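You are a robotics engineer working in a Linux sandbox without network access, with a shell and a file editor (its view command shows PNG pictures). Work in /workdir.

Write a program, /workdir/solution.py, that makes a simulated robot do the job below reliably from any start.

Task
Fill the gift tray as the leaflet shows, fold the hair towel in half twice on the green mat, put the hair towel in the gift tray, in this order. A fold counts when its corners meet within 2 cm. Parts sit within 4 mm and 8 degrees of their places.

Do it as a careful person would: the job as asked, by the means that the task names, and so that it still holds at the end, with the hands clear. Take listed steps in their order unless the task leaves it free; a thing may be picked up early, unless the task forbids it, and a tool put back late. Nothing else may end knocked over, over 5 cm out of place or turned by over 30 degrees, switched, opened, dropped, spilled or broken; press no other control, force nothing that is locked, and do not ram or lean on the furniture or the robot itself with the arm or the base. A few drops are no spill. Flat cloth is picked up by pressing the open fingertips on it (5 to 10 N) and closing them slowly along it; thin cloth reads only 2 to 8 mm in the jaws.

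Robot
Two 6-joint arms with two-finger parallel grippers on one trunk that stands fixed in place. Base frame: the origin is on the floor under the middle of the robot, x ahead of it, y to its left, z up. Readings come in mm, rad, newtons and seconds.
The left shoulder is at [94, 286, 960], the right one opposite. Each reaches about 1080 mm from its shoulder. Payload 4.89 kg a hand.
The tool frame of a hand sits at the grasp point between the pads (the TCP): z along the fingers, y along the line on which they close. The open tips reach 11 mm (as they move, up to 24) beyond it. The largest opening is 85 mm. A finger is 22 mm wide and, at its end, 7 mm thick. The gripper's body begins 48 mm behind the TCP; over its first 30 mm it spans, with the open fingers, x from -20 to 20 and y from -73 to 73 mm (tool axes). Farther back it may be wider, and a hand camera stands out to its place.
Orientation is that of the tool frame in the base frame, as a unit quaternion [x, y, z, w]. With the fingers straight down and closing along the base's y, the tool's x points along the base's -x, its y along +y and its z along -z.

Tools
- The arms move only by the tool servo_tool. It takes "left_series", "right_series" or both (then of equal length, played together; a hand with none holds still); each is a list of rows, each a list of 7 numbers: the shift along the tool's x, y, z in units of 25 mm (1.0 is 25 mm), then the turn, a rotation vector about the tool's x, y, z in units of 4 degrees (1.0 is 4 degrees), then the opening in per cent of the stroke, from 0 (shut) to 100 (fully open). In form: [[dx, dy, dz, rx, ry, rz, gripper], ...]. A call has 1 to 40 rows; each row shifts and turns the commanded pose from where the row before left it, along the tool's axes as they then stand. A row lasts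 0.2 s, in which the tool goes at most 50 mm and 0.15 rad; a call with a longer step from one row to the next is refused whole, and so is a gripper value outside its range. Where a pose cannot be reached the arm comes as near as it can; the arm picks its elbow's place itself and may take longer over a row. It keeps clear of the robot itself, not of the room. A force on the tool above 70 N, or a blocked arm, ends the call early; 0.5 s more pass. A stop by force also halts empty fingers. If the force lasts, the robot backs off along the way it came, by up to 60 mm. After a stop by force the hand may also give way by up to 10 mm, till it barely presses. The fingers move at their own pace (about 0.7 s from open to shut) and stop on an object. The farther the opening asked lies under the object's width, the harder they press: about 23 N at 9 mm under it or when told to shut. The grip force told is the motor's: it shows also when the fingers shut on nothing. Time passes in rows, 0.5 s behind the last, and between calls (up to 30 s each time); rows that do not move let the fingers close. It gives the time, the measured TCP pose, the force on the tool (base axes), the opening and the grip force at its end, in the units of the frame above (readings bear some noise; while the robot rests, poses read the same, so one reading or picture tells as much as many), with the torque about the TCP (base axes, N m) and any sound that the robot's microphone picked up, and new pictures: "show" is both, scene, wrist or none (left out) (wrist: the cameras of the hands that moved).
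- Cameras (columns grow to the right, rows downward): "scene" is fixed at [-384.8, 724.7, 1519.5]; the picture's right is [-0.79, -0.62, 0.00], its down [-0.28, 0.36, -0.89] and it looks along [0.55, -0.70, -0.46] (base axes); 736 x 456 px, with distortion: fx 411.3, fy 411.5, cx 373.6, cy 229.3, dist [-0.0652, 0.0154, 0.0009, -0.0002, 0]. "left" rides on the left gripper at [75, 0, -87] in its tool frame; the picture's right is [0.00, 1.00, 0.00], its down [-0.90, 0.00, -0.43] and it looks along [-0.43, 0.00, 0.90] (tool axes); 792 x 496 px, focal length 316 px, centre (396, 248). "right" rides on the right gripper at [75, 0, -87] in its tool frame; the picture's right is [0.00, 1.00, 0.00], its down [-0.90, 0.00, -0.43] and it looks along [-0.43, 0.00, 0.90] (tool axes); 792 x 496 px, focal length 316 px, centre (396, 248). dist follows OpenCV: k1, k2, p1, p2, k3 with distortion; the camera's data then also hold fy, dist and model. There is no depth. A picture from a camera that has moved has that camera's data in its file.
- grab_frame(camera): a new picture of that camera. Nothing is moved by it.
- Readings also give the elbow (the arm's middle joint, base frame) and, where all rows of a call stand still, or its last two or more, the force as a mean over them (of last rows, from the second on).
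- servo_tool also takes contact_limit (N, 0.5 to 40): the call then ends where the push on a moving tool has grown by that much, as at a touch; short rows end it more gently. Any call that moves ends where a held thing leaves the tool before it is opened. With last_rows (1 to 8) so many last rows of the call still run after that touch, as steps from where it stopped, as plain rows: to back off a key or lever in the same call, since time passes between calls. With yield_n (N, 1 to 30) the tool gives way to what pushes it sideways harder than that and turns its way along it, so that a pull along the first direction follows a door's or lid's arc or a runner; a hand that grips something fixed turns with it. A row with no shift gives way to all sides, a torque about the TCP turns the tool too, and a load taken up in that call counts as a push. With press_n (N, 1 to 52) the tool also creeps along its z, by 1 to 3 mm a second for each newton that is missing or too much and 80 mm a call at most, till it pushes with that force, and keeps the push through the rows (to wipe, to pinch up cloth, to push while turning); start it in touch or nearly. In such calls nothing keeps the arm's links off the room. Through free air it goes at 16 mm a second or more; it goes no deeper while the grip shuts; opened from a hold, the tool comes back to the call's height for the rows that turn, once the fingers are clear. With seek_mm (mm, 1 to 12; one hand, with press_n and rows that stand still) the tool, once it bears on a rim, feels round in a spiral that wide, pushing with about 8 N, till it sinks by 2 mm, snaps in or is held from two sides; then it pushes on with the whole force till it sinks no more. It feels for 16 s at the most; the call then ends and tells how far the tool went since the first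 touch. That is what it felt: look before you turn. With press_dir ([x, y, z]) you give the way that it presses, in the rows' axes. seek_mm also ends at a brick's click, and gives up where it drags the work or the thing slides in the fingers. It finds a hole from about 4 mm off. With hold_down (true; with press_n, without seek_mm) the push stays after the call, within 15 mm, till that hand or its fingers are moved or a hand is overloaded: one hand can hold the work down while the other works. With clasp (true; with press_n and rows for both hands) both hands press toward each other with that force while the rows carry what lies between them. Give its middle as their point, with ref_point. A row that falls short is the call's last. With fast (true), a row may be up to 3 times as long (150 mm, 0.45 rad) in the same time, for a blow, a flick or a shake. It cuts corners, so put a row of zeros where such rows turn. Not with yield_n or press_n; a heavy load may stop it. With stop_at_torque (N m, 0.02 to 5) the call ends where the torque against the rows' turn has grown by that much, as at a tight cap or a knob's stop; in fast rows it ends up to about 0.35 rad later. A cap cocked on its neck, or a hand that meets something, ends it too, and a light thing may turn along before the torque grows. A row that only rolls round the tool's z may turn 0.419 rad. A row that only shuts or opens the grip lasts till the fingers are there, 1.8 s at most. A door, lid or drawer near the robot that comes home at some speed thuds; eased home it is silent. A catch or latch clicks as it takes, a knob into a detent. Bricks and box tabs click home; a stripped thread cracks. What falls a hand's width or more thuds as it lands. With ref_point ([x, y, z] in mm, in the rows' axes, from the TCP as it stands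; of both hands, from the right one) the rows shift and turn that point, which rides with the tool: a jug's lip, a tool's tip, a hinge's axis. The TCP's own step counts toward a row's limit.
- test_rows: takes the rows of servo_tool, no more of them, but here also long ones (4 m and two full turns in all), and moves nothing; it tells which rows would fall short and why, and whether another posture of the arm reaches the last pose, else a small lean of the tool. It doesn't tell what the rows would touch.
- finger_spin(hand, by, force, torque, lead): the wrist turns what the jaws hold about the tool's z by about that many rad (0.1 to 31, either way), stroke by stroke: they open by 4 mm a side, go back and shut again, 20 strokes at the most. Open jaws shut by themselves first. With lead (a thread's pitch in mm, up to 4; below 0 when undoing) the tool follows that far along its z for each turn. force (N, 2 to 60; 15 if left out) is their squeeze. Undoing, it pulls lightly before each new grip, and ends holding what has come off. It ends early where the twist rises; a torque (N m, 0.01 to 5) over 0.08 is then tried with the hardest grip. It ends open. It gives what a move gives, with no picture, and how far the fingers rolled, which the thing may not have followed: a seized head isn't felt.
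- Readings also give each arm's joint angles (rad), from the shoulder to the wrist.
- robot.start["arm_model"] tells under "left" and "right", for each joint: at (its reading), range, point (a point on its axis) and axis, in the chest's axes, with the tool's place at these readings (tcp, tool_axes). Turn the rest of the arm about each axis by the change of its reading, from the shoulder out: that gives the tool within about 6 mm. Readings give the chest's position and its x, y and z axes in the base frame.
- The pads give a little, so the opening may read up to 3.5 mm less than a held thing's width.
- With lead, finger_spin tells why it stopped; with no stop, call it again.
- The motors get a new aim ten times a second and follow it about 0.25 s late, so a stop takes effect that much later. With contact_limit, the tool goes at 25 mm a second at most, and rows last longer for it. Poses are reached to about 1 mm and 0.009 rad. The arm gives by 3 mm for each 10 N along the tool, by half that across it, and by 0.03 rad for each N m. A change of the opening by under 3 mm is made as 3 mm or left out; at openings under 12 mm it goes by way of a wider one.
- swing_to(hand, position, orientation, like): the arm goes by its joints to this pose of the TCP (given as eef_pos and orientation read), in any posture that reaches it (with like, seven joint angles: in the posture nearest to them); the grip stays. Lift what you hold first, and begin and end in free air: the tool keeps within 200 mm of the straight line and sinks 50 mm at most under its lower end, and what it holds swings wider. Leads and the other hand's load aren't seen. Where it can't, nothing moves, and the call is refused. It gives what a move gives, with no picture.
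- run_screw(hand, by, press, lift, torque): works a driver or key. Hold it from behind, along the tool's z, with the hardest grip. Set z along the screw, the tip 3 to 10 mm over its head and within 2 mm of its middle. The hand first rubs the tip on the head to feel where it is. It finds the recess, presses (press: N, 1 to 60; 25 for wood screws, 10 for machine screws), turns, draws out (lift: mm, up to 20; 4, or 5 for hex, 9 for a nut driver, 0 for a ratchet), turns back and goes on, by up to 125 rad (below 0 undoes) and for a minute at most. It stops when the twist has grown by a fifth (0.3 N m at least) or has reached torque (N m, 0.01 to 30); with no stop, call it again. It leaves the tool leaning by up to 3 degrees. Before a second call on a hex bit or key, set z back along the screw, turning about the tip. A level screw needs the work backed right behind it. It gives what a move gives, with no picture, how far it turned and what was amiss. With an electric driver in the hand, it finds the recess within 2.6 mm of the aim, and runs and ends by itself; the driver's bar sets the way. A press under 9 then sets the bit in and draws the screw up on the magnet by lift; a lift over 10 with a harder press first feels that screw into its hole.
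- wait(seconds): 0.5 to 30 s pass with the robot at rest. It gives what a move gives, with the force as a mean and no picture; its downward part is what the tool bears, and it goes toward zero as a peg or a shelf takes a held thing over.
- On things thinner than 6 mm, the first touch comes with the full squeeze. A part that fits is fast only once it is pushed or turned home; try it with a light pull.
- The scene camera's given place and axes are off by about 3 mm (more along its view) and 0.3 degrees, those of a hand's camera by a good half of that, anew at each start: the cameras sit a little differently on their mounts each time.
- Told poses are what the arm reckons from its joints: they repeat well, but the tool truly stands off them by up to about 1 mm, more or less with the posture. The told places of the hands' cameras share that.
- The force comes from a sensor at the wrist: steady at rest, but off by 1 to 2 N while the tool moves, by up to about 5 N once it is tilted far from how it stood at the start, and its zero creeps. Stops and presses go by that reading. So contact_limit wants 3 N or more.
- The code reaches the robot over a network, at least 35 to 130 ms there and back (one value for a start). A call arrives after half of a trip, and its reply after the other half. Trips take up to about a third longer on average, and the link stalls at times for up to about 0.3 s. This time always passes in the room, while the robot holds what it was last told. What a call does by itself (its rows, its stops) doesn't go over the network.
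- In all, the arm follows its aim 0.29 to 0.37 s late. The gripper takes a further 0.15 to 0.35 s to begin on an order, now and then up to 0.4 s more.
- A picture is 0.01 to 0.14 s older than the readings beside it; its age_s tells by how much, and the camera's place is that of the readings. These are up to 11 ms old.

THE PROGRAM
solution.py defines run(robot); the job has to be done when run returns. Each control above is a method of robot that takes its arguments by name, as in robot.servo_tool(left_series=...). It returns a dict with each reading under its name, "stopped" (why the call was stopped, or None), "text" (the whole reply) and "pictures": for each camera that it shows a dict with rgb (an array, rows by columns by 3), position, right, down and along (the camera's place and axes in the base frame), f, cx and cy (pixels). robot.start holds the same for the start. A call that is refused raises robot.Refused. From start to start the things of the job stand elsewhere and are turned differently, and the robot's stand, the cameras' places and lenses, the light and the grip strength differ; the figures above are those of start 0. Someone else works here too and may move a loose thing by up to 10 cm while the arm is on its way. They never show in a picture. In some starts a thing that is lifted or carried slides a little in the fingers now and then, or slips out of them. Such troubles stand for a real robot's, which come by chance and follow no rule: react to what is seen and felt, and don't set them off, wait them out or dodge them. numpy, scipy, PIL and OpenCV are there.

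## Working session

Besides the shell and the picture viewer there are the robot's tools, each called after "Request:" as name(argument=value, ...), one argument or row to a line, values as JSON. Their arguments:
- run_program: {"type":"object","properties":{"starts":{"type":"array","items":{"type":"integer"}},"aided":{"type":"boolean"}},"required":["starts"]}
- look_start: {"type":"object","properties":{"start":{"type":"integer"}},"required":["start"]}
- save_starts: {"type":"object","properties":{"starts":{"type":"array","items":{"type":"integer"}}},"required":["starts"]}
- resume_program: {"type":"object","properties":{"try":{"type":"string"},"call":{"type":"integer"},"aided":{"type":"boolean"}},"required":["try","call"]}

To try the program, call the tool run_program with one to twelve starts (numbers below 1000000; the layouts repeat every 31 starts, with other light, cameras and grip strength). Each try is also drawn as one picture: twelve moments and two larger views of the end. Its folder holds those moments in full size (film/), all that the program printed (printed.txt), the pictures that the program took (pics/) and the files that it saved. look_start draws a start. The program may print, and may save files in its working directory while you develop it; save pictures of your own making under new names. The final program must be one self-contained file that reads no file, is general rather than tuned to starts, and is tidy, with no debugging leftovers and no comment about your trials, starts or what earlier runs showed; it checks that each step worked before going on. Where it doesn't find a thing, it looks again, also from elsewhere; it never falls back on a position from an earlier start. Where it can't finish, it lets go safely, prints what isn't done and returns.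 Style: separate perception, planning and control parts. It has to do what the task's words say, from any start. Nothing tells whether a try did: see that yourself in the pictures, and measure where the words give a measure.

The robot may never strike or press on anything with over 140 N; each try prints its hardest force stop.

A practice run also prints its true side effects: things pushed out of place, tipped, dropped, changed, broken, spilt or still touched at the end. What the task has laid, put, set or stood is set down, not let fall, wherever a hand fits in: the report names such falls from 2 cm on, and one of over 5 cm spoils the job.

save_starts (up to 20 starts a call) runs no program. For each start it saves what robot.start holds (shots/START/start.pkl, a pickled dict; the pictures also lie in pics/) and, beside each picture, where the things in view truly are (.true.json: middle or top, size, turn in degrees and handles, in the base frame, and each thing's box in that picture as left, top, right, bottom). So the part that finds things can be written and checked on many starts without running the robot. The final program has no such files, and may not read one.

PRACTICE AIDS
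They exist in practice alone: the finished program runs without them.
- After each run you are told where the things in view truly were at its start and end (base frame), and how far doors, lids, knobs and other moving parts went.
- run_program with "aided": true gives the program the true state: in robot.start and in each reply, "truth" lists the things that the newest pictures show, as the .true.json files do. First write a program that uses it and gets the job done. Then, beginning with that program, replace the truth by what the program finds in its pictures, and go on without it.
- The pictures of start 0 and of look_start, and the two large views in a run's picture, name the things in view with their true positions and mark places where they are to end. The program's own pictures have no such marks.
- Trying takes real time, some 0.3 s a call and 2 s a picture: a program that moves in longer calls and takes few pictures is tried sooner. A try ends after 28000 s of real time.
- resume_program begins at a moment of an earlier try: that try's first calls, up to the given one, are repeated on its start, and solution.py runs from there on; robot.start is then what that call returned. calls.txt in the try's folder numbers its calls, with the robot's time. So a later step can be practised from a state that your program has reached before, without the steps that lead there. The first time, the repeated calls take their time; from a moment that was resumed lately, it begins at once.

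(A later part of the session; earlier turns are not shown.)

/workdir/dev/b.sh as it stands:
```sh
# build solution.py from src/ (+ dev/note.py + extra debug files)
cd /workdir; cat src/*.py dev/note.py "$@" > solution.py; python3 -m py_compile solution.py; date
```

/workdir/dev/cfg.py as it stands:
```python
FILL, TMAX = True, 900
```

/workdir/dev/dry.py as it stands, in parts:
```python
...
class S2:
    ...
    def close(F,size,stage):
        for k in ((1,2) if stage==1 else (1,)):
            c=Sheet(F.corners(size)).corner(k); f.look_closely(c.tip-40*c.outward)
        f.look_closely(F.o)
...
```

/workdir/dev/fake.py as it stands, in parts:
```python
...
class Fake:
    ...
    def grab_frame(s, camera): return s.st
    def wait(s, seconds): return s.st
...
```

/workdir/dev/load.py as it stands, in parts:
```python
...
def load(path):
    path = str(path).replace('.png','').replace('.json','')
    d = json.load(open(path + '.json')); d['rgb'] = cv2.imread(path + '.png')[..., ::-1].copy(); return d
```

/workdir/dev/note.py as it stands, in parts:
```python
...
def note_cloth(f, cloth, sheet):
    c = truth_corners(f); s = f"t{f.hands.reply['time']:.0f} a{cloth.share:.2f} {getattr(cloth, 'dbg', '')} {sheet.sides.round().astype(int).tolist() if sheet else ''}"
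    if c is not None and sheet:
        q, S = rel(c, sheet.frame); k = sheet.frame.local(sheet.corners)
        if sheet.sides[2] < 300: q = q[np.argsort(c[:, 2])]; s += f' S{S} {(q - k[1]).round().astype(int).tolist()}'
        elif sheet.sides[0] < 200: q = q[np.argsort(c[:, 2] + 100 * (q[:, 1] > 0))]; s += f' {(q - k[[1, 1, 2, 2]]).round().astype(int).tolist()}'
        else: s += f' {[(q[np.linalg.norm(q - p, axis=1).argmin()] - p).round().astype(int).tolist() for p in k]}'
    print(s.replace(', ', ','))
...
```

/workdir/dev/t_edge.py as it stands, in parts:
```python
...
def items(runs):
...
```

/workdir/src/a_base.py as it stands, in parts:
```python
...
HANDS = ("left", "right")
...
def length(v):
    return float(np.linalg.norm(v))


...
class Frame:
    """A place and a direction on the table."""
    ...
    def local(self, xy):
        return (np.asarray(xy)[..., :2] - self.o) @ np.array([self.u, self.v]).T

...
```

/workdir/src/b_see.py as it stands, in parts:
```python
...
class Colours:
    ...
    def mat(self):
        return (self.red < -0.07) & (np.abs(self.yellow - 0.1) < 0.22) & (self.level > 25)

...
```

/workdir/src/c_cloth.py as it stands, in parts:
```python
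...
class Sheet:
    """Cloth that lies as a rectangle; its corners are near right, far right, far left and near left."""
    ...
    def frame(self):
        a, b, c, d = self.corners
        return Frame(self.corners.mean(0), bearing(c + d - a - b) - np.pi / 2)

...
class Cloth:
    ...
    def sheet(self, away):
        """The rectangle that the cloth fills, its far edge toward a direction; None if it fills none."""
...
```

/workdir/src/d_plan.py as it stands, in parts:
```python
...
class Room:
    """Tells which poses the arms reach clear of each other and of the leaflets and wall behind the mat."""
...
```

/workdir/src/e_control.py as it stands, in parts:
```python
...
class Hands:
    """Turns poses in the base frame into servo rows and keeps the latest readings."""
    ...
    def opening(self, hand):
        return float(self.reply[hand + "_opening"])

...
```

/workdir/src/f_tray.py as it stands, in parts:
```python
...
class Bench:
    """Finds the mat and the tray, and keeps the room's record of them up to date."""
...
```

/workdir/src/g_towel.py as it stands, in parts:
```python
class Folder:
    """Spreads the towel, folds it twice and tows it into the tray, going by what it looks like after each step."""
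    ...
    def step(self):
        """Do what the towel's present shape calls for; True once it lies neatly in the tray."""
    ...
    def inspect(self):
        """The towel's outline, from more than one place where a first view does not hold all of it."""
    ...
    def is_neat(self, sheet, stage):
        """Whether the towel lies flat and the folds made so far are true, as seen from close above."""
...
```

```bash
cd /workdir && cat > dev/mkres.py <<'EOF'
"""mkres.py RUN:K .. : harness dev/res.py that restores the state of close-up K (chosen by the camera's place)"""
import sys,glob,pickle,numpy as np
A=lambda v:'None' if v is None else f'np.array({np.round(v,4).tolist()})'; D=lambda d:'{'+', '.join(f'{k!r}: {A(v)}' for k,v in d.items())+'}'
S=[]
for spec in sys.argv[1:]:
    run,k=spec.split(':'); r=glob.glob('runs/'+run)[0]; stage,pics,c,err,gains,R,mat,tray,last=pickle.load(open(r+'/close.pkl','rb'))[int(k)][:9]
    model=pickle.load(open(f"shots/{int(r.split('start')[1])%31}/start.pkl",'rb')); (h,p),=pics.items()
    S.append(f"dict(c={A(c)}, stage={stage}, model={model['arm_model']!r}, mat=Frame({A(mat['o'])}, {mat['yaw']}), tray=Frame({A(tray['o'])}, {tray['yaw']}), err={D(err)}, gains={D(gains)}, corners={A(last)})")
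open('dev/res.py','w').write(f'''
STATES = [{', '.join(S)}]
def tc(robot): return np.array([t for t in robot.grab_frame(camera='scene')['truth'] if 'towel' in t['name']][0]['own_corners'])
def restore(robot):
    st = {{**robot.grab_frame(camera='right'), **robot.wait(seconds=0.5)}}; c = tc(robot); s = min(STATES, key=lambda s: length(s['c'] - c)); st['arm_model'] = s['model']
    class R:
        start = st
        def __getattr__(s, k): return getattr(robot, k)
    room = Room(st); hands = Hands(R(), room); room.mat = s['mat']; room.tray = s['tray']; room.filled = True
    hands.camera_error = s['err']; hands.gains = s['gains']; hands.jaws = dict.fromkeys(HANDS, 0.0)
    f = Folder(hands, Bench(hands)); f.stage = s['stage']; f.sheet = Sheet(s['corners']); f.expected, f.away = f.sheet.frame.o, f.sheet.frame.u
    return f
''')
EOF
cat > dev/x7.py <<'EOF'
def run(robot):
    f = restore(robot)
    _carry = f.carry
    def carry(ways, speed):
        _carry(ways, speed); c = tc(robot)
        if f.stage == 2: print('\n  ', [f.hands.opening(h) for h in ways], (f.sheet.frame.local(c) - f.sheet.frame.local(c[0])).round().astype(int).tolist(), end='')
    f.carry = carry
    while f.stage < 3 and f.stage: f.step()
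    f.step() if 0 else None
    c = f.inspect(); s = c.sheet(f.away); note_cloth(f, c, s); s and f.is_neat(s, 3)
EOF
python3 dev/mkres.py 053_start813:1 053_start829:3 053_start826:3 053_start809:3 && bash dev/b.sh dev/cfg.py dev/res.py dev/x7.py; for a in "813 446 456" "829 295 306" "826 468 480" "809 502 514"; do set -- $a; echo; echo -n "$1: "; awk -v a=$2 -v b=$3 '$2>a && $2<b {printf "%s:%s:%s ", $1,$2,substr($4,1,1)}' runs/053_start$1/calls.txt; done
```

```text
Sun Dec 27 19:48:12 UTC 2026

813: 191:447.6:s 192:447.7:g 193:450.0:s 194:450.0:g 195:453.5:s 196:453.6:g 
829: 138:296.6:s 139:296.7:g 140:298.9:s 141:298.9:g 142:300.2:s 143:300.2:g 144:303.5:s 145:303.6:g 
826: 199:469.7:s 200:469.8:g 201:473.2:s 202:473.3:g 203:476.6:s 204:476.6:g 
809: 199:503.9:s 200:503.9:g 201:506.0:s 202:506.0:g 203:507.2:s 204:507.3:g 205:510.9:s 206:510.9:g 
```

Request:
resume_program(
  try="053_start813",
  call=196,
  aided=true,
)

```text
start 813: the program ran to its end; ended at 557 s after 61 calls; force stops 0; side effects: none; picture: runs/054_start813/film.png
truly, at the start (base frame, mm): mini shampoo middle [640.0, 371.0, 782.0], turned 15.0 degrees; mini conditioner middle [663.0, 248.0, 782.0], turned -16.0 degrees; mini shower gel middle [609.0, 266.0, 782.0], turned 96.0 degrees; wrapped soap middle [653.0, 171.0, 760.0], turned -171.0 degrees; hair towel middle [796.0, -159.0, 763.0], its own corners [[783.0, -176.0, 745.0], [933.0, -222.0, 747.0], [821.0, -27.0, 745.0], [663.0, -71.0, 745.0]], 34% lying open; gift tray top [864.0, 285.0, 745.0], turned 180.0 degrees; gift tray middle [830.0, 285.0, 757.0], turned 180.0 degrees
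truly, at the end (base frame, mm): mini shampoo middle [732.0, 383.0, 787.0], turned 15.0 degrees; mini conditioner middle [732.0, 324.0, 787.0], turned -14.0 degrees; mini shower gel middle [733.0, 267.0, 787.0], turned 97.0 degrees; wrapped soap middle [733.0, 195.0, 765.0], turned -180.0 degrees; hair towel middle [868.0, 297.0, 757.0], its own corners [[938.0, 195.0, 754.0], [939.0, 203.0, 766.0], [935.0, 213.0, 748.0], [938.0, 202.0, 750.0]], 27% lying open; green mat top [775.0, -105.0, 742.0], turned -90.0 degrees; gift tray top [864.0, 285.0, 745.0], turned 180.0 degrees; gift tray middle [830.0, 285.0, 757.0], turned 180.0 degrees; gift leaflet middle [1134.0, -32.0, 873.0], turned -101.0 degrees; red mailer left front ear middle [656.0, -578.0, 741.0], turned to -0.0 degrees (shut 90.0, open 0.0); red mailer left inner wall middle [733.0, -511.0, 741.0], turned to -0.0 degrees (shut 90.0, open 0.0); red mailer left wall top middle [733.0, -540.0, 741.0], turned to -0.0 degrees (shut 90.0, open 0.0); red mailer left outer wall middle [733.0, -570.0, 741.0], turned to -0.0 degrees (shut 90.0, open 0.0); red mailer front wall middle [655.0, -685.0, 741.0], turned to 0.0 degrees (shut 90.0, open 0.0)
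truly, parts that move: red mailer left front ear turns from 90 (shut) to 0 (open) degrees: -0 at the start, -0 to -0 on the way, -0 at the end; red mailer left inner wall turns from 90 (shut) to 0 (open) degrees: -0 at the start, -0 to -0 on the way, -0 at the end; red mailer left wall top turns from 90 (shut) to 0 (open) degrees: -0 at the start, -0 to -0 on the way, -0 at the end; red mailer left outer wall turns from 90 (shut) to 0 (open) degrees: -0 at the start, -0 to -0 on the way, -0 at the end; red mailer front wall turns from 90 (shut) to 0 (open) degrees: 0 at the start, 0 to 0 on the way, 0 at the end; red mailer left back ear turns from 90 (shut) to 0 (open) degrees: 0 at the start, 0 to 0 on the way, 0 at the end; red mailer left lid wing turns from 90 (shut) to 0 (open) degrees: 0 at the start, 0 to 0 on the way, 0 at the end; red mailer back wall turns from 90 (shut) to 0 (open) degrees: -0 at the start, -0 to -0 on the way, -0 at the end
t458 a0.52 (6,14,577,-890) [142,138,419,424] [[-10,9],[-4,4],[-4,-1],[-2,-8]]
 e0,0#0 e8,0#1  f2 ['r', 0, 0, 0, 0] [9.5]; w0.0 w0.0 w0.1 w0.1 w0.2 w1.3 pulled 24t518 a0.27 (10,7,-430,0) [146,146,205,224] S14 [[-13,20],[-6,14],[-8,7],[-9,18]]
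 e0,13#2 tow l0,0,35  spine l [14.8];
   [7.5] [[0, 0], [2, 12], [-2, 13], [3, 7]]
   [7.2] [[0, 0], [1, 8], [-3, 18], [0, 6]]
   [6.5] [[0, 0], [1, 8], [-3, 18], [0, 6]]t553 a0.28 (7,5,-517,0) [150,139,209,221] S18 [[-13,22],[-10,11],[-11,4],[-9,12]]
 e0,7#3
```

Request:
resume_program(
  try="053_start829",
  call=143,
  aided=true,
)

```text
start 829: the program ran to its end; ended at 342 s after 26 calls; force stops 0; side effects: none; picture: runs/055_start829/film.png
truly, at the start (base frame, mm): mini shampoo middle [688.0, 517.0, 782.0], turned 179.0 degrees; mini conditioner middle [662.0, 434.0, 782.0], turned 167.0 degrees; mini shower gel middle [691.0, 375.0, 782.0], turned -84.0 degrees; wrapped soap middle [690.0, 302.0, 760.0], turned -146.0 degrees; hair towel middle [821.0, -123.0, 764.0], its own corners [[812.0, -139.0, 745.0], [934.0, -209.0, 746.0], [891.0, 1.0, 745.0], [694.0, -7.0, 745.0]], 33% lying open; green mat top [825.0, -5.0, 742.0], turned -90.0 degrees; gift tray top [914.0, 385.0, 745.0], turned 180.0 degrees; red mailer left inner wall middle [783.0, -411.0, 741.0], turned to -0.0 degrees (shut 90.0, open 0.0)
truly, at the end (base frame, mm): mini shampoo middle [782.0, 482.0, 787.0], turned 179.0 degrees; mini conditioner middle [782.0, 423.0, 787.0], turned 167.0 degrees; mini shower gel middle [782.0, 365.0, 787.0], turned -84.0 degrees; wrapped soap middle [781.0, 293.0, 765.0], turned -180.0 degrees; hair towel middle [924.0, 404.0, 756.0], its own corners [[990.0, 311.0, 748.0], [992.0, 300.0, 754.0], [993.0, 303.0, 761.0], [992.0, 315.0, 768.0]], 26% lying open; green mat top [825.0, -5.0, 742.0], turned -90.0 degrees; gift tray top [914.0, 384.0, 745.0], turned -180.0 degrees; gift tray middle [880.0, 384.0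, 757.0], turned -180.0 degrees; gift leaflet middle [1129.0, 229.0, 873.0], turned -90.0 degrees; red mailer left front ear middle [706.0, -478.0, 741.0], turned to -0.0 degrees (shut 90.0, open 0.0); red mailer front wall middle [705.0, -585.0, 741.0], turned to 0.0 degrees (shut 90.0, open 0.0)
truly, parts that move: red mailer left inner wall turns from 90 (shut) to 0 (open) degrees: -0 at the start, -0 to -0 on the way, -0 at the end; red mailer left front ear turns from 90 (shut) to 0 (open) degrees: -0 at the start, -0 to -0 on the way, -0 at the end; red mailer front wall turns from 90 (shut) to 0 (open) degrees: 0 at the start, 0 to 0 on the way, 0 at the end; red mailer left wall top turns from 90 (shut) to 0 (open) degrees: -0 at the start, -0 to -0 on the way, -0 at the end; red mailer left outer wall turns from 90 (shut) to 0 (open) degrees: -0 at the start, -0 to -0 on the way, -0 at the end; red mailer left back ear turns from 90 (shut) to 0 (open) degrees: 0 at the start, 0 to 0 on the way, 0 at the end; red mailer left lid wing turns from 90 (shut) to 0 (open) degrees: 0 at the start, 0 to 0 on the way, 0 at the end; red mailer lid turns from 90 (shut) to 0 (open) degrees: -0 at the start, -0 to -0 on the way, -0 at the end
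t304 a0.27 (9,8,369,0) [143,145,205,224] S15 [[-11,14],[-3,7],[-5,5],[-7,20]]
 e0,14#0 tow l0,10,35  spine l [8.3];
   [7.7] [[0, 0], [4, -9], [5, -6], [10, 10]]
   [7.7] [[0, 0], [2, -11], [2, -8], [2, 5]]
   [7.7] [[0, 0], [2, -12], [2, -9], [2, 3]]t338 a0.28 (7,4,313,0) [149,144,206,218] S15 [[-12,13],[-10,2],[-9,5],[-10,17]]
 e0,10#1
```

```bash
cd /workdir; ls; ls src dev; wc -l src/*.py
```

```text
__pycache__
bay.pkl
dev
flat.pkl
fold1.pkl
fold2.pkl
pics
runs
shots
solution.py
src
src_v1
src_v2
src_v3
start0
view
dev:
b.sh
bv.sh
cfg.py
crop.py
dry.py
dry4.py
e1.py
e10.py
e11.py
e12.py
e13.py
e14.py
e15.py
e16.py
e2.py
e3.py
e4.py
e5.py
e6.py
e7.py
e8.py
e9.py
fake.py
fitcoll.py
fitcoll2.py
fitcoll3.py
geo.py
heaps.py
last.sh
lib0.py
load.py
mk.sh
mkres.py
mkv.sh
model.py
mont.py
note.py
p1_base.py
p2_control.py
pics.sh
res.py
sub.py
summ.py
t2.py
t_close.py
t_col.py
t_cor.py
t_cor2.py
t_cor3.py
t_cor4.py
t_dec.py
t_drop.py
t_drop2.py
t_drop3.py
t_edge.py
t_end.py
t_f1.py
t_f2.py
t_fall.py
t_heap.py
t_held.py
t_hem.py
t_iv.py
t_kin.py
t_layout.py
t_len.py
t_pre.py
t_reach.py
t_ret.py
t_rim.py
t_rim2.py
t_run.py
t_sliver.py
t_soap.py
t_soap2.py
t_soap3.py
t_soap4.py
t_st.py
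t_st2.py
t_stow.py
t_stow2.py
t_stow3.py
t_strip.py
t_wall.py
truth.py
x1.py
x2.py
x3.py
x4.py
x4head.py
x5.py
x6.py
x7.py
x_cloth.py
x_common.py

src:
a_base.py
b_see.py
c_cloth.py
d_plan.py
d_plan2.py
e_control.py
f_tray.py
g_towel.py
h_run.py
   169 src/a_base.py
   288 src/b_see.py
   184 src/c_cloth.py
   264 src/d_plan.py
   318 src/d_plan2.py
   168 src/e_control.py
   268 src/f_tray.py
   282 src/g_towel.py
    16 src/h_run.py
  1957 total
```

```bash
cd /workdir; cat src/a_base.py src/b_see.py
```

```text
"""Fill the gift tray, fold the hair towel twice on the mat and lay it in the tray."""

import collections
import contextlib
import itertools
from dataclasses import dataclass

import cv2
import numpy as np
from scipy import ndimage, optimize
from scipy.spatial.transform import Rotation

HANDS = ("left", "right")
SIDE = {"left": 1, "right": -1}
UP = np.array([0.0, 0.0, 1.0])
DEG = np.pi / 180

# Sizes of the things and of the gripper, in mm. On the table, u points to the back and v to the left.
TABLE = 740.0
MAT_TOP = TABLE + 2
MAT_SIZE = (336.0, 480.0)
MAT_COLOUR = np.array([76.0, 100.0, 86.5])
TABLE_EDGE, LEAFLET_FOOT, LEAFLET_HEIGHT, WALL = -193.0, 236.0, 268.0, 510.0  # along u, from the mat's middle
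TRAY_SIZE = (268.0, 268.0)
TRAY_FLOOR = TABLE + 5
TRAY_RIM = TABLE + 35
WELL_RIM = TABLE + 26
POCKET_RIM = TABLE + 21.5
WELL_RADIUS = 19.9
WELL_ROW = -99.0
POCKET_SIZE = (36.0, 58.0)
DIVIDER = -65.8
BAY = 34.0
BAY_SIZE = (190.0, 258.0)
BOTTLE_RADIUS, BOTTLE_HEIGHT, SHOULDER_HEIGHT, CAP_RADIUS = 16.0, 84.0, 64.0, 11.5
SOAP_SIZE = (28.0, 50.0, 40.0)
TOWEL_WIDTH, TOWEL_LENGTH = 272.0, 415.0
STRIPE = 16.0  # the white stripe's width; it begins at the towel's middle, on the side away from the white hem
STROKE = 85.0
FINGER_TIP = 21.0
CAMERA = np.array([75.0, 0.0, -87.0])


@dataclass(frozen=True)
class Part:
    name: str
    hue: float | None
    seat: float
    width: float = 2 * BOTTLE_RADIUS
    height: float = BOTTLE_HEIGHT
    grip: float = BOTTLE_HEIGHT - 24  # the grasp point's height above its foot
    slide: float = 27.0  # how far it can slide down in the fingers and still be held
    rim: float = WELL_RIM


# The leaflet's order, with each bottle's hue and each part's place along the tray's front row.
PARTS = (Part("shampoo", 120.0, 98.0), Part("conditioner", 285.0, 40.0),
         Part("shower gel", 208.0, -18.0), Part("soap", None, -89.7, SOAP_SIZE[0], SOAP_SIZE[2], 47.0, 15.0, POCKET_RIM))


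class Setback(Exception):
    """A step did not work out and has to be tried again or given up."""


# ================================================================ geometry

def unit(v):
    v = np.asarray(v, float)
    return v / max(np.linalg.norm(v), 1e-9)


def length(v):
    return float(np.linalg.norm(v))


def heading(angle):
    return np.array([np.cos(angle), np.sin(angle)])


def bearing(v):
    return float(np.arctan2(v[1], v[0]))


def leftward(v):
    return np.array([-v[1], v[0]])


def wrap(angle, period=2 * np.pi):
    return (angle + period / 2) % period - period / 2


def at(xy, z):
    """Points on the table, lifted to a height."""
    xy = np.asarray(xy, float)[..., :2]
    return np.concatenate([xy, np.broadcast_to(z, xy.shape[:-1])[..., None]], axis=-1)


def turn(axis, angle):
    return Rotation.from_rotvec(unit(axis) * angle).as_matrix()


def swing(direction, angle):
    """The turn that swings a downward finger's tip toward a level direction."""
    return turn(np.cross(at(direction, 0.0), UP), angle)


def tool_axes(yaw, tilt=0.0):
    """Fingers down, the camera facing `yaw`; `tilt` swings the fingertips that way too."""
    return swing(heading(yaw), tilt) @ turn(UP, yaw) @ np.diag([-1.0, 1.0, -1.0])


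def other_hand(hand):
    return HANDS[1 - HANDS.index(hand)]


@dataclass
class Frame:
    """A place and a direction on the table."""
    o: np.ndarray
    yaw: float

    @property
    def u(self):
        return heading(self.yaw)

    @property
    def v(self):
        return leftward(self.u)

    def point(self, u, v):
        return self.o + np.multiply.outer(u, self.u) + np.multiply.outer(v, self.v)

    def local(self, xy):
        return (np.asarray(xy)[..., :2] - self.o) @ np.array([self.u, self.v]).T

    def moved(self, u, v, angle=0.0):
        return Frame(self.point(u, v), self.yaw + angle)

    def facing(self, direction, period=np.pi):
        """The same rectangle, with the one of its like directions that is nearest to a given one."""
        return Frame(self.o, bearing(direction) + wrap(self.yaw - bearing(direction), period))

    def holds(self, xy, size):
        return (np.abs(self.local(xy)) < np.array(size) / 2).all(-1)

    def corners(self, size):
        return self.point(np.array([-1, 1, 1, -1]) * size[0] / 2, np.array([-1, -1, 1, 1]) * size[1] / 2)


@dataclass
class Pose:
    p: np.ndarray
    R: np.ndarray

    def shifted(self, by):
        return Pose(self.p + by, self.R)

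    def raised(self, z):
        return Pose(at(self.p, z), self.R)

    def toward(self, other, share):
        spin = Rotation.from_matrix(self.R.T @ other.R).as_rotvec()
        return Pose(self.p + share * (other.p - self.p),
                    self.R @ Rotation.from_rotvec(share * spin).as_matrix())

    def angle_to(self, other):
        return float(np.arccos(np.clip((np.trace(self.R.T @ other.R) - 1) / 2, -1, 1)))


# ============================================================== perception

class Colours:
    """Colour classes of a picture, from ratios that the light's strength does not change."""

    def __init__(self, rgb):
        r, g, b = np.moveaxis(rgb + 4.0, -1, 0)
        self.rgb, self.red, self.yellow, self.level = rgb, np.log(r / g), np.log(g / b), g

    def mat(self):
        return (self.red < -0.07) & (np.abs(self.yellow - 0.1) < 0.22) & (self.level > 25)

    def terry(self):
        return (self.yellow > 0.63) & (self.red > 0.08) & (self.red < 0.55)

    def wood(self):
        return (self.red > 0.1) & (self.red < 0.7) & (self.yellow > 0.12) & (self.yellow < 0.63)

    def pale(self):
        return (self.red > -0.13) & (self.red + self.yellow < 0.42) & (self.yellow > -0.1) & (self.level > 90)

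    def cream(self):
        return self.pale() & (self.yellow > 0.1) & (self.red + self.yellow < 0.34)

    def hued(self, hue, spread=30, level=0.1):
        h, s, v = np.moveaxis(cv2.cvtColor(self.rgb / np.float32(255), cv2.COLOR_RGB2HSV), -1, 0)
        return (np.abs(wrap(h - hue, 360)) < spread) & (s > np.where(v > 0.6, 0.15, 0.25)) & (v > level)

    def own(self, part):
        """The colour that tells a part from the others."""
        return self.pale() & (self.yellow < 0.26) if part.hue is None else self.hued(part.hue, 18, 0.25)


@dataclass
class Plan:
    """A top view of one level: rows run along the frame's u, columns along its v."""
    rgb: np.ndarray
    seen: np.ndarray
    frame: Frame
    step: float

    def place(self, row, column):
        rows, columns = self.seen.shape
        return self.frame.point((row - (rows - 1) / 2) * self.step, (column - (columns - 1) / 2) * self.step)

    def places(self):
        return self.place(*np.indices(self.seen.shape))


class View:
    """A hand camera's picture; `error` is how far the camera's given place is off, `gains` undo its colour cast."""

    def __init__(self, picture, opening, error=0.0, gains=None):
        self.rgb = (picture["rgb"] * (1.0 if gains is None else gains)).astype(np.float32)
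        self.eye = np.array(picture["position"]) - error
        self.axes = np.array([picture[k] for k in ("right", "down", "along")])
        self.focal, self.centre = picture["f"], np.array([picture["cx"], picture["cy"]]) - 0.5
        side = np.array([[0.11, 0.075], [0.16, 0.28], [0.38, 0.31], [1.1, 0.8], [1.1, 2.0]])
        side += np.array([[0.37, 0.05], [0.48, 0.06], [0.66, 0.1], [0.5, 0.0], [0.5, 0.0]]) * opening / STROKE
        gripper = self.centre + self.focal * np.vstack([side, side[::-1] * [-1, 1]])
        self.clear = cv2.fillPoly(np.ones(self.rgb.shape[:2], np.float32), [gripper.astype(np.int32)], 0)

    def project(self, points):
        ray = (points - self.eye) @ self.axes.T
        return self.centre + self.focal * ray[..., :2] / np.maximum(ray[..., 2:], 1e-3)

    def sample(self, image, points):
        """The image's values at a grid of points in the room."""
        return cv2.remap(image, self.project(points).astype(np.float32), None, cv2.INTER_LINEAR)

    def plan(self, frame, size, z, step):
        plan = Plan(None, np.zeros((int(size[0] / step), int(size[1] / step)), bool), frame, step)
        points = at(plan.places(), z)
        blur = max(0.6, 0.4 * step * self.focal / (self.eye[2] - z))
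        plan.rgb = self.sample(cv2.GaussianBlur(self.rgb, (0, 0), blur), points)
        plan.seen = self.sample(self.clear, points) > 0.99
        return plan


def disc(radius, step, inner=-1.0):
    """An averaging kernel in the shape of a disc or ring."""
    reach = int(20 / step)
    r = np.hypot(*np.mgrid[-reach:reach + 1, -reach:reach + 1]) * step
    kernel = np.clip((radius - r) / step + 0.5, 0, 1) * np.clip((r - inner) / step + 0.5, 0, 1)
    return (kernel / kernel.sum()).astype(np.float32)


def best_rectangle(plan, votes, size, yaws, border, allowed=True):
    """The rectangle that has the most votes inside and the fewest around it, and its share of them."""
    reach = int((np.hypot(*size) / 2 + 1.5 * border) / plan.step)
    offsets = np.moveaxis(np.mgrid[-reach:reach + 1, -reach:reach + 1], 0, -1) * plan.step
    best = (-np.inf, None)
    for yaw in yaws:
        outside = (np.abs(Frame(np.zeros(2), yaw).local(offsets)) - np.array(size) / 2).max(-1)
        kernel = (np.clip(-outside / plan.step * 2, -1, 1) * (outside < border)).astype(np.float32)
        score = np.where(allowed, cv2.filter2D(votes.astype(np.float32), -1, kernel,
                                               borderType=cv2.BORDER_CONSTANT), -np.inf)
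        peak = np.unravel_index(score.argmax(), score.shape)
        if score[peak] > best[0]:
            best = (score[peak], Frame(plan.place(*peak), plan.frame.yaw + yaw))
    return best[1], best[0] * plan.step ** 2 / np.prod(size)


def find_mat_and_tray(views):
    """Rough frames of the mat and the tray, both facing the back of the table, or None."""
    room = Frame(np.array([720.0, 50.0]), 0.0), (1150, 1600)
    plans = [view.plan(*room, MAT_TOP, 5.0) for view in views]
    tones = [Colours(plan.rgb) for plan in plans]
    votes = sum(p.seen * (c.mat() * 1.0 - c.wood()) for p, c in zip(plans, tones))
    mat, share = best_rectangle(plans[0], np.sign(votes), MAT_SIZE, np.arange(0, 180, 1.5) * DEG, 30)
    if share < 0.45:
        return None
    votes, marks = 0, 0
    for view, plan, tone in zip(views, plans, tones):
        green = plan.seen & tone.mat() & mat.holds(plan.places(), MAT_SIZE)
        if green.sum() > 200:
            higher = view.plan(*room, TRAY_RIM - 8, 5.0)
            colours = Colours(higher.rgb)
            dark = colours.level < 1.1 * np.median(tone.level[green])
            votes += higher.seen * (colours.wood() * (dark * 2.0 - 1) - colours.mat())
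            marks += higher.seen & (colours.hued(PARTS[1].hue) | colours.hued(PARTS[2].hue))
    places = plans[0].places()
    beside = np.linalg.norm(places - mat.o, axis=-1) < 600
    tray, share = best_rectangle(plans[0], np.sign(votes), TRAY_SIZE, np.arange(0, 90, 1.5) * DEG, 20, beside)
    marks = (marks > 0) & (np.linalg.norm(places - tray.o, axis=-1) < 300)
    if share < 0.45 or marks.sum() < 10:
        return None
    mat = mat.facing(tray.o - np.median(places[marks], axis=0))
    return mat, tray.facing(mat.u, np.pi / 2)


def white_balance(view, mat):
    """The gains that give the mat its own colour in a view, or None where too little of it is seen."""
    plan = view.plan(mat, np.array(MAT_SIZE) - 20, MAT_TOP, 4.0)
    green = plan.seen & Colours(plan.rgb).mat()
    return MAT_COLOUR / np.median(plan.rgb[green], axis=0) if green.sum() > 300 else None


def rim_model():
    """Points on the tops of the tray's inner walls, with the directions across these walls."""
    ring = heading(np.arange(0, 360, 10) * DEG).T
    points = [at([WELL_ROW, part.seat] + WELL_RADIUS * ring, WELL_RIM) for part in PARTS[:3]]
    across = [ring] * 3
    for axis, side in itertools.product(np.eye(2), (-1, 1)):
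        along = np.outer(np.linspace(-0.42, 0.42, 12), axis[::-1] * POCKET_SIZE)
        points.append(at([WELL_ROW, PARTS[3].seat] + side * axis * POCKET_SIZE / 2 + along, POCKET_RIM))
        across.append(np.tile(axis, (12, 1)))
    points.append(at([[DIVIDER, v] for v in np.linspace(-120, 120, 48)], TRAY_RIM))
    across.append(np.tile([1.0, 0.0], (48, 1)))
    return np.vstack(points), at(np.vstack(across), 0.0)


def match(view, image, guess, probes, reach, angle, hidden=False):
    """Shift and turn a pattern to where the image is brightest on its first probes against the others."""
    level, clear = np.log(cv2.GaussianBlur(image, (0, 0), 0.7) + 4), view.clear * np.logical_not(hidden)

    def contrast(moves):
        frames = [guess.moved(*move) for move in moves]
        on, *off = (np.array([at(f.point(p[:, 0], p[:, 1]), p[:, 2]) for f in frames]) for p in probes)
        step = view.sample(level, on) - np.mean([view.sample(level, p) for p in off], axis=0)
        seen = view.sample(clear, on) > 0.99
        return (0.4 * np.tanh(step / 0.4) * seen).sum(1) / np.maximum(seen.sum(1), 0.4 * seen.shape[1])

    move, spans = np.zeros(3), np.array([reach, reach, angle])
    for counts in ((int(1.5 * reach) | 1,) * 2 + (9,), (7, 7, 7), (7, 7, 7)):
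        axes = [np.unique(np.linspace(-span, span, count)) for span, count in zip(spans, counts)]
        moves = move + np.array(list(itertools.product(*axes)))
        scores = contrast(moves)
        move, spans = moves[scores.argmax()], spans * 2 / (np.array(counts) - 1)
    return guess.moved(*move), float(scores.max())


def fit_tray(view, guess, reach=6.0):
    """The tray's frame from the light tops of its inner walls, or None where they are not near the guess."""
    points, across = rim_model()
    parts = ndimage.binary_dilation(ndimage.binary_opening(Colours(view.rgb).pale(), iterations=3), iterations=4)
    tray, score = match(view, view.rgb[..., 0], guess, (points, points - 2.8 * across, points + 2.8 * across),
                        reach, 0.4 * reach * DEG, parts)
    return tray if score > 0.12 else None


def find_bottle(view, hue, around, size, foot):
    """Where a bottle of this hue stands: a white cap over a coloured shoulder."""
    step = 1.0
    caps = view.plan(around, size, foot + BOTTLE_HEIGHT, step)
    white = np.log(caps.rgb.min(-1) + 4)
    standing_out = cv2.filter2D(white, -1, disc(CAP_RADIUS - 1, step) - disc(CAP_RADIUS + 4, step, CAP_RADIUS + 1))
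    capped = cv2.filter2D(Colours(caps.rgb).pale() * np.float32(caps.seen), -1, disc(CAP_RADIUS - 2, step))
    colour = Colours(view.plan(around, size, foot + SHOULDER_HEIGHT, step).rgb).hued(hue)
    ringed = cv2.filter2D(np.float32(colour), -1, disc(BOTTLE_RADIUS - 0.5, step, CAP_RADIUS + 1.5))
    score = np.clip(standing_out, 0, None) * ringed * (capped > 0.8)
    peak = np.unravel_index(score.argmax(), score.shape)
    if score[peak] < 0.08:
        return None
    ring = heading(np.arange(0, 360, 10) * DEG).T
    probes = [at((CAP_RADIUS + side) * ring, foot + BOTTLE_HEIGHT) for side in (-1.5, 1.5)]
    return match(view, view.rgb.min(-1), Frame(caps.place(*peak), 0.0), probes, 2.5, 0.0)[0]


def find_soap(view, around, size, foot):
    """The frame of the standing soap's pale top, u across it."""
    top = foot + SOAP_SIZE[2]
    plan = view.plan(around, size, top, 1.5)
    colours = Colours(plan.rgb)
    cream = colours.cream() & (colours.level > 0.5 * np.percentile(colours.level[plan.seen], 99.5))
    soap, share = best_rectangle(plan, plan.seen * (cream * 2.0 - 1), SOAP_SIZE[:2], np.arange(0, 180, 6) * DEG, 6)
    if share < 1.0:
        return None
    probes = [[], []]
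    for axis, side, share in itertools.product(np.eye(2), (-1, 1), np.linspace(-0.4, 0.4, 10)):
        edge = (side * axis / 2 + share * axis[::-1]) * SOAP_SIZE[:2]
        probes[0].append(edge - 1.5 * side * axis)
        probes[1].append(edge + 1.5 * side * axis)
    paleness = view.rgb[..., 2] ** 2 / (view.rgb[..., 0] + 4)
    return match(view, paleness, soap, [at(p, top) for p in probes], 3.5, 6 * DEG)[0]


def find_part(view, part, around, size, foot=TABLE):
    if part.hue is None:
        return find_soap(view, around, size, foot)
    return find_bottle(view, part.hue, around, size, foot)


def patches(view, part, around):
    """The places on the table that show enough of a part's colour, the likeliest first."""
    plan = view.plan(around, (520, 900), TABLE + 25, 2.0)
    labels, count = ndimage.label(ndimage.binary_opening(Colours(plan.rgb).own(part) & plan.seen, np.ones((6, 6))))
    found = [plan.places()[labels == k + 1] for k in range(count)]
    return sorted((patch.mean(0) for patch in found if 450 < len(patch) * plan.step ** 2 < 4500),
                  key=lambda xy: length(xy - around.o))


def fallen_bottle(views, part, near):
    """The pose of a bottle's middle, z toward its cap, from its outline in several views, and how well that fits."""
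    ring = heading(np.arange(0, 360, 30) * DEG).T
    foot, label, shoulder = (at(BOTTLE_RADIUS * ring, z - BOTTLE_HEIGHT / 2) for z in (0, 30, SHOULDER_HEIGHT))
    shapes = np.vstack([foot, shoulder, at(CAP_RADIUS * ring, BOTTLE_HEIGHT / 2)]), np.vstack([foot, label])
    windows = []
    for view in views:
        colours, middle = Colours(view.rgb), view.project(at(near, TABLE + 25)).round()
        masks = ndimage.binary_closing(colours.own(part) | colours.pale(), np.ones((7, 7))), colours.own(part)
        windows += [(view, shape, middle - 110, cv2.getRectSubPix(np.float32(2.0 * mask - 1) * view.clear, (221, 221), middle))
                    for shape, mask in zip(shapes, masks)]

    def posed(x):
        return Pose(x[:3], Rotation.from_euler("ZY", x[3:]).as_matrix())

    def votes(pose):
        outlines = [cv2.convexHull(np.int32(16 * (view.project(pose.p + shape @ pose.R.T) - origin)))
                    for view, shape, origin, _ in windows]
        return np.concatenate([window[cv2.fillConvexPoly(np.zeros(window.shape, np.uint8), outline, 1, shift=4) > 0]
                               for (*_, window), outline in zip(windows, outlines)])

    for reach in (40, 10):
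        bounds = [*np.add.outer(near, (-reach, reach)), (TABLE + 12, TABLE + 66), (-4, 4), (0, np.pi)]
        pose = posed(optimize.differential_evolution(lambda x: -votes(posed(x)).sum(), bounds, strategy="rand1bin",
                                                     popsize=10, maxiter=70, tol=0.005, seed=0, polish=False).x)
        near = pose.p[:2]
    return pose, votes(pose).mean()


def fallen_soap(views, part, near):
    """The pose of the soap's middle, z toward its red stripe, from the face that is uppermost, and how well that fits."""
    fits = []
    for order, foot in itertools.product(([0, 1, 2], [1, 2, 0], [0, 2, 1]), (TABLE + 2, WELL_RIM - 8, WELL_RIM + 4)):
        size = np.take(SOAP_SIZE, order)
        plans = [view.plan(Frame(near, 0.0), (120, 120), foot + size[2], 1.5) for view in views]
        votes = np.mean([plan.seen * (2.0 * ndimage.binary_closing(Colours(plan.rgb).own(part), np.ones((5, 5))) - 1)
                         for plan in plans], axis=0)
        face, share = best_rectangle(plans[0], votes, size[:2], np.arange(0, 180, 5) * DEG, 6)
        on_face = face.holds(plans[0].places(), size[:2] + 2)
        stripe = np.sum([np.maximum(Colours(plan.rgb).red - 0.3, 0)[on_face] for plan in plans], axis=0)
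        axes = turn(UP, face.yaw + np.pi * (stripe @ face.local(plans[0].places()[on_face])[:, 1] < 0))[:, np.argsort(order)]
        axes[:, 0] *= np.sign(np.linalg.det(axes))
        fits.append((Pose(at(face.o, foot + size[2] / 2), axes), share * np.prod(size[:2] / (size[:2] + 12))))
    return max(fits, key=lambda fit: fit[1])


def find_fallen(views, part, near, foot):
    """The pose of a part's middle however it stands or lies, z toward its top; or None."""
    tops = [find_bottle(view, part.hue, Frame(near, 0.0), (90, 90), foot) for view in views if part.hue is not None]
    if tops and all(tops) and np.ptp([top.o for top in tops], axis=0).max() < 6:
        return Pose(at(np.mean([top.o for top in tops], axis=0), foot + part.height / 2), np.eye(3))
    pose, fit = (fallen_soap if part.hue is None else fallen_bottle)(views, part, near) if views else (None, 0.0)
    note(f' fallen {fit:.2f}', end='')
    return pose if fit > 0.0 else None
```

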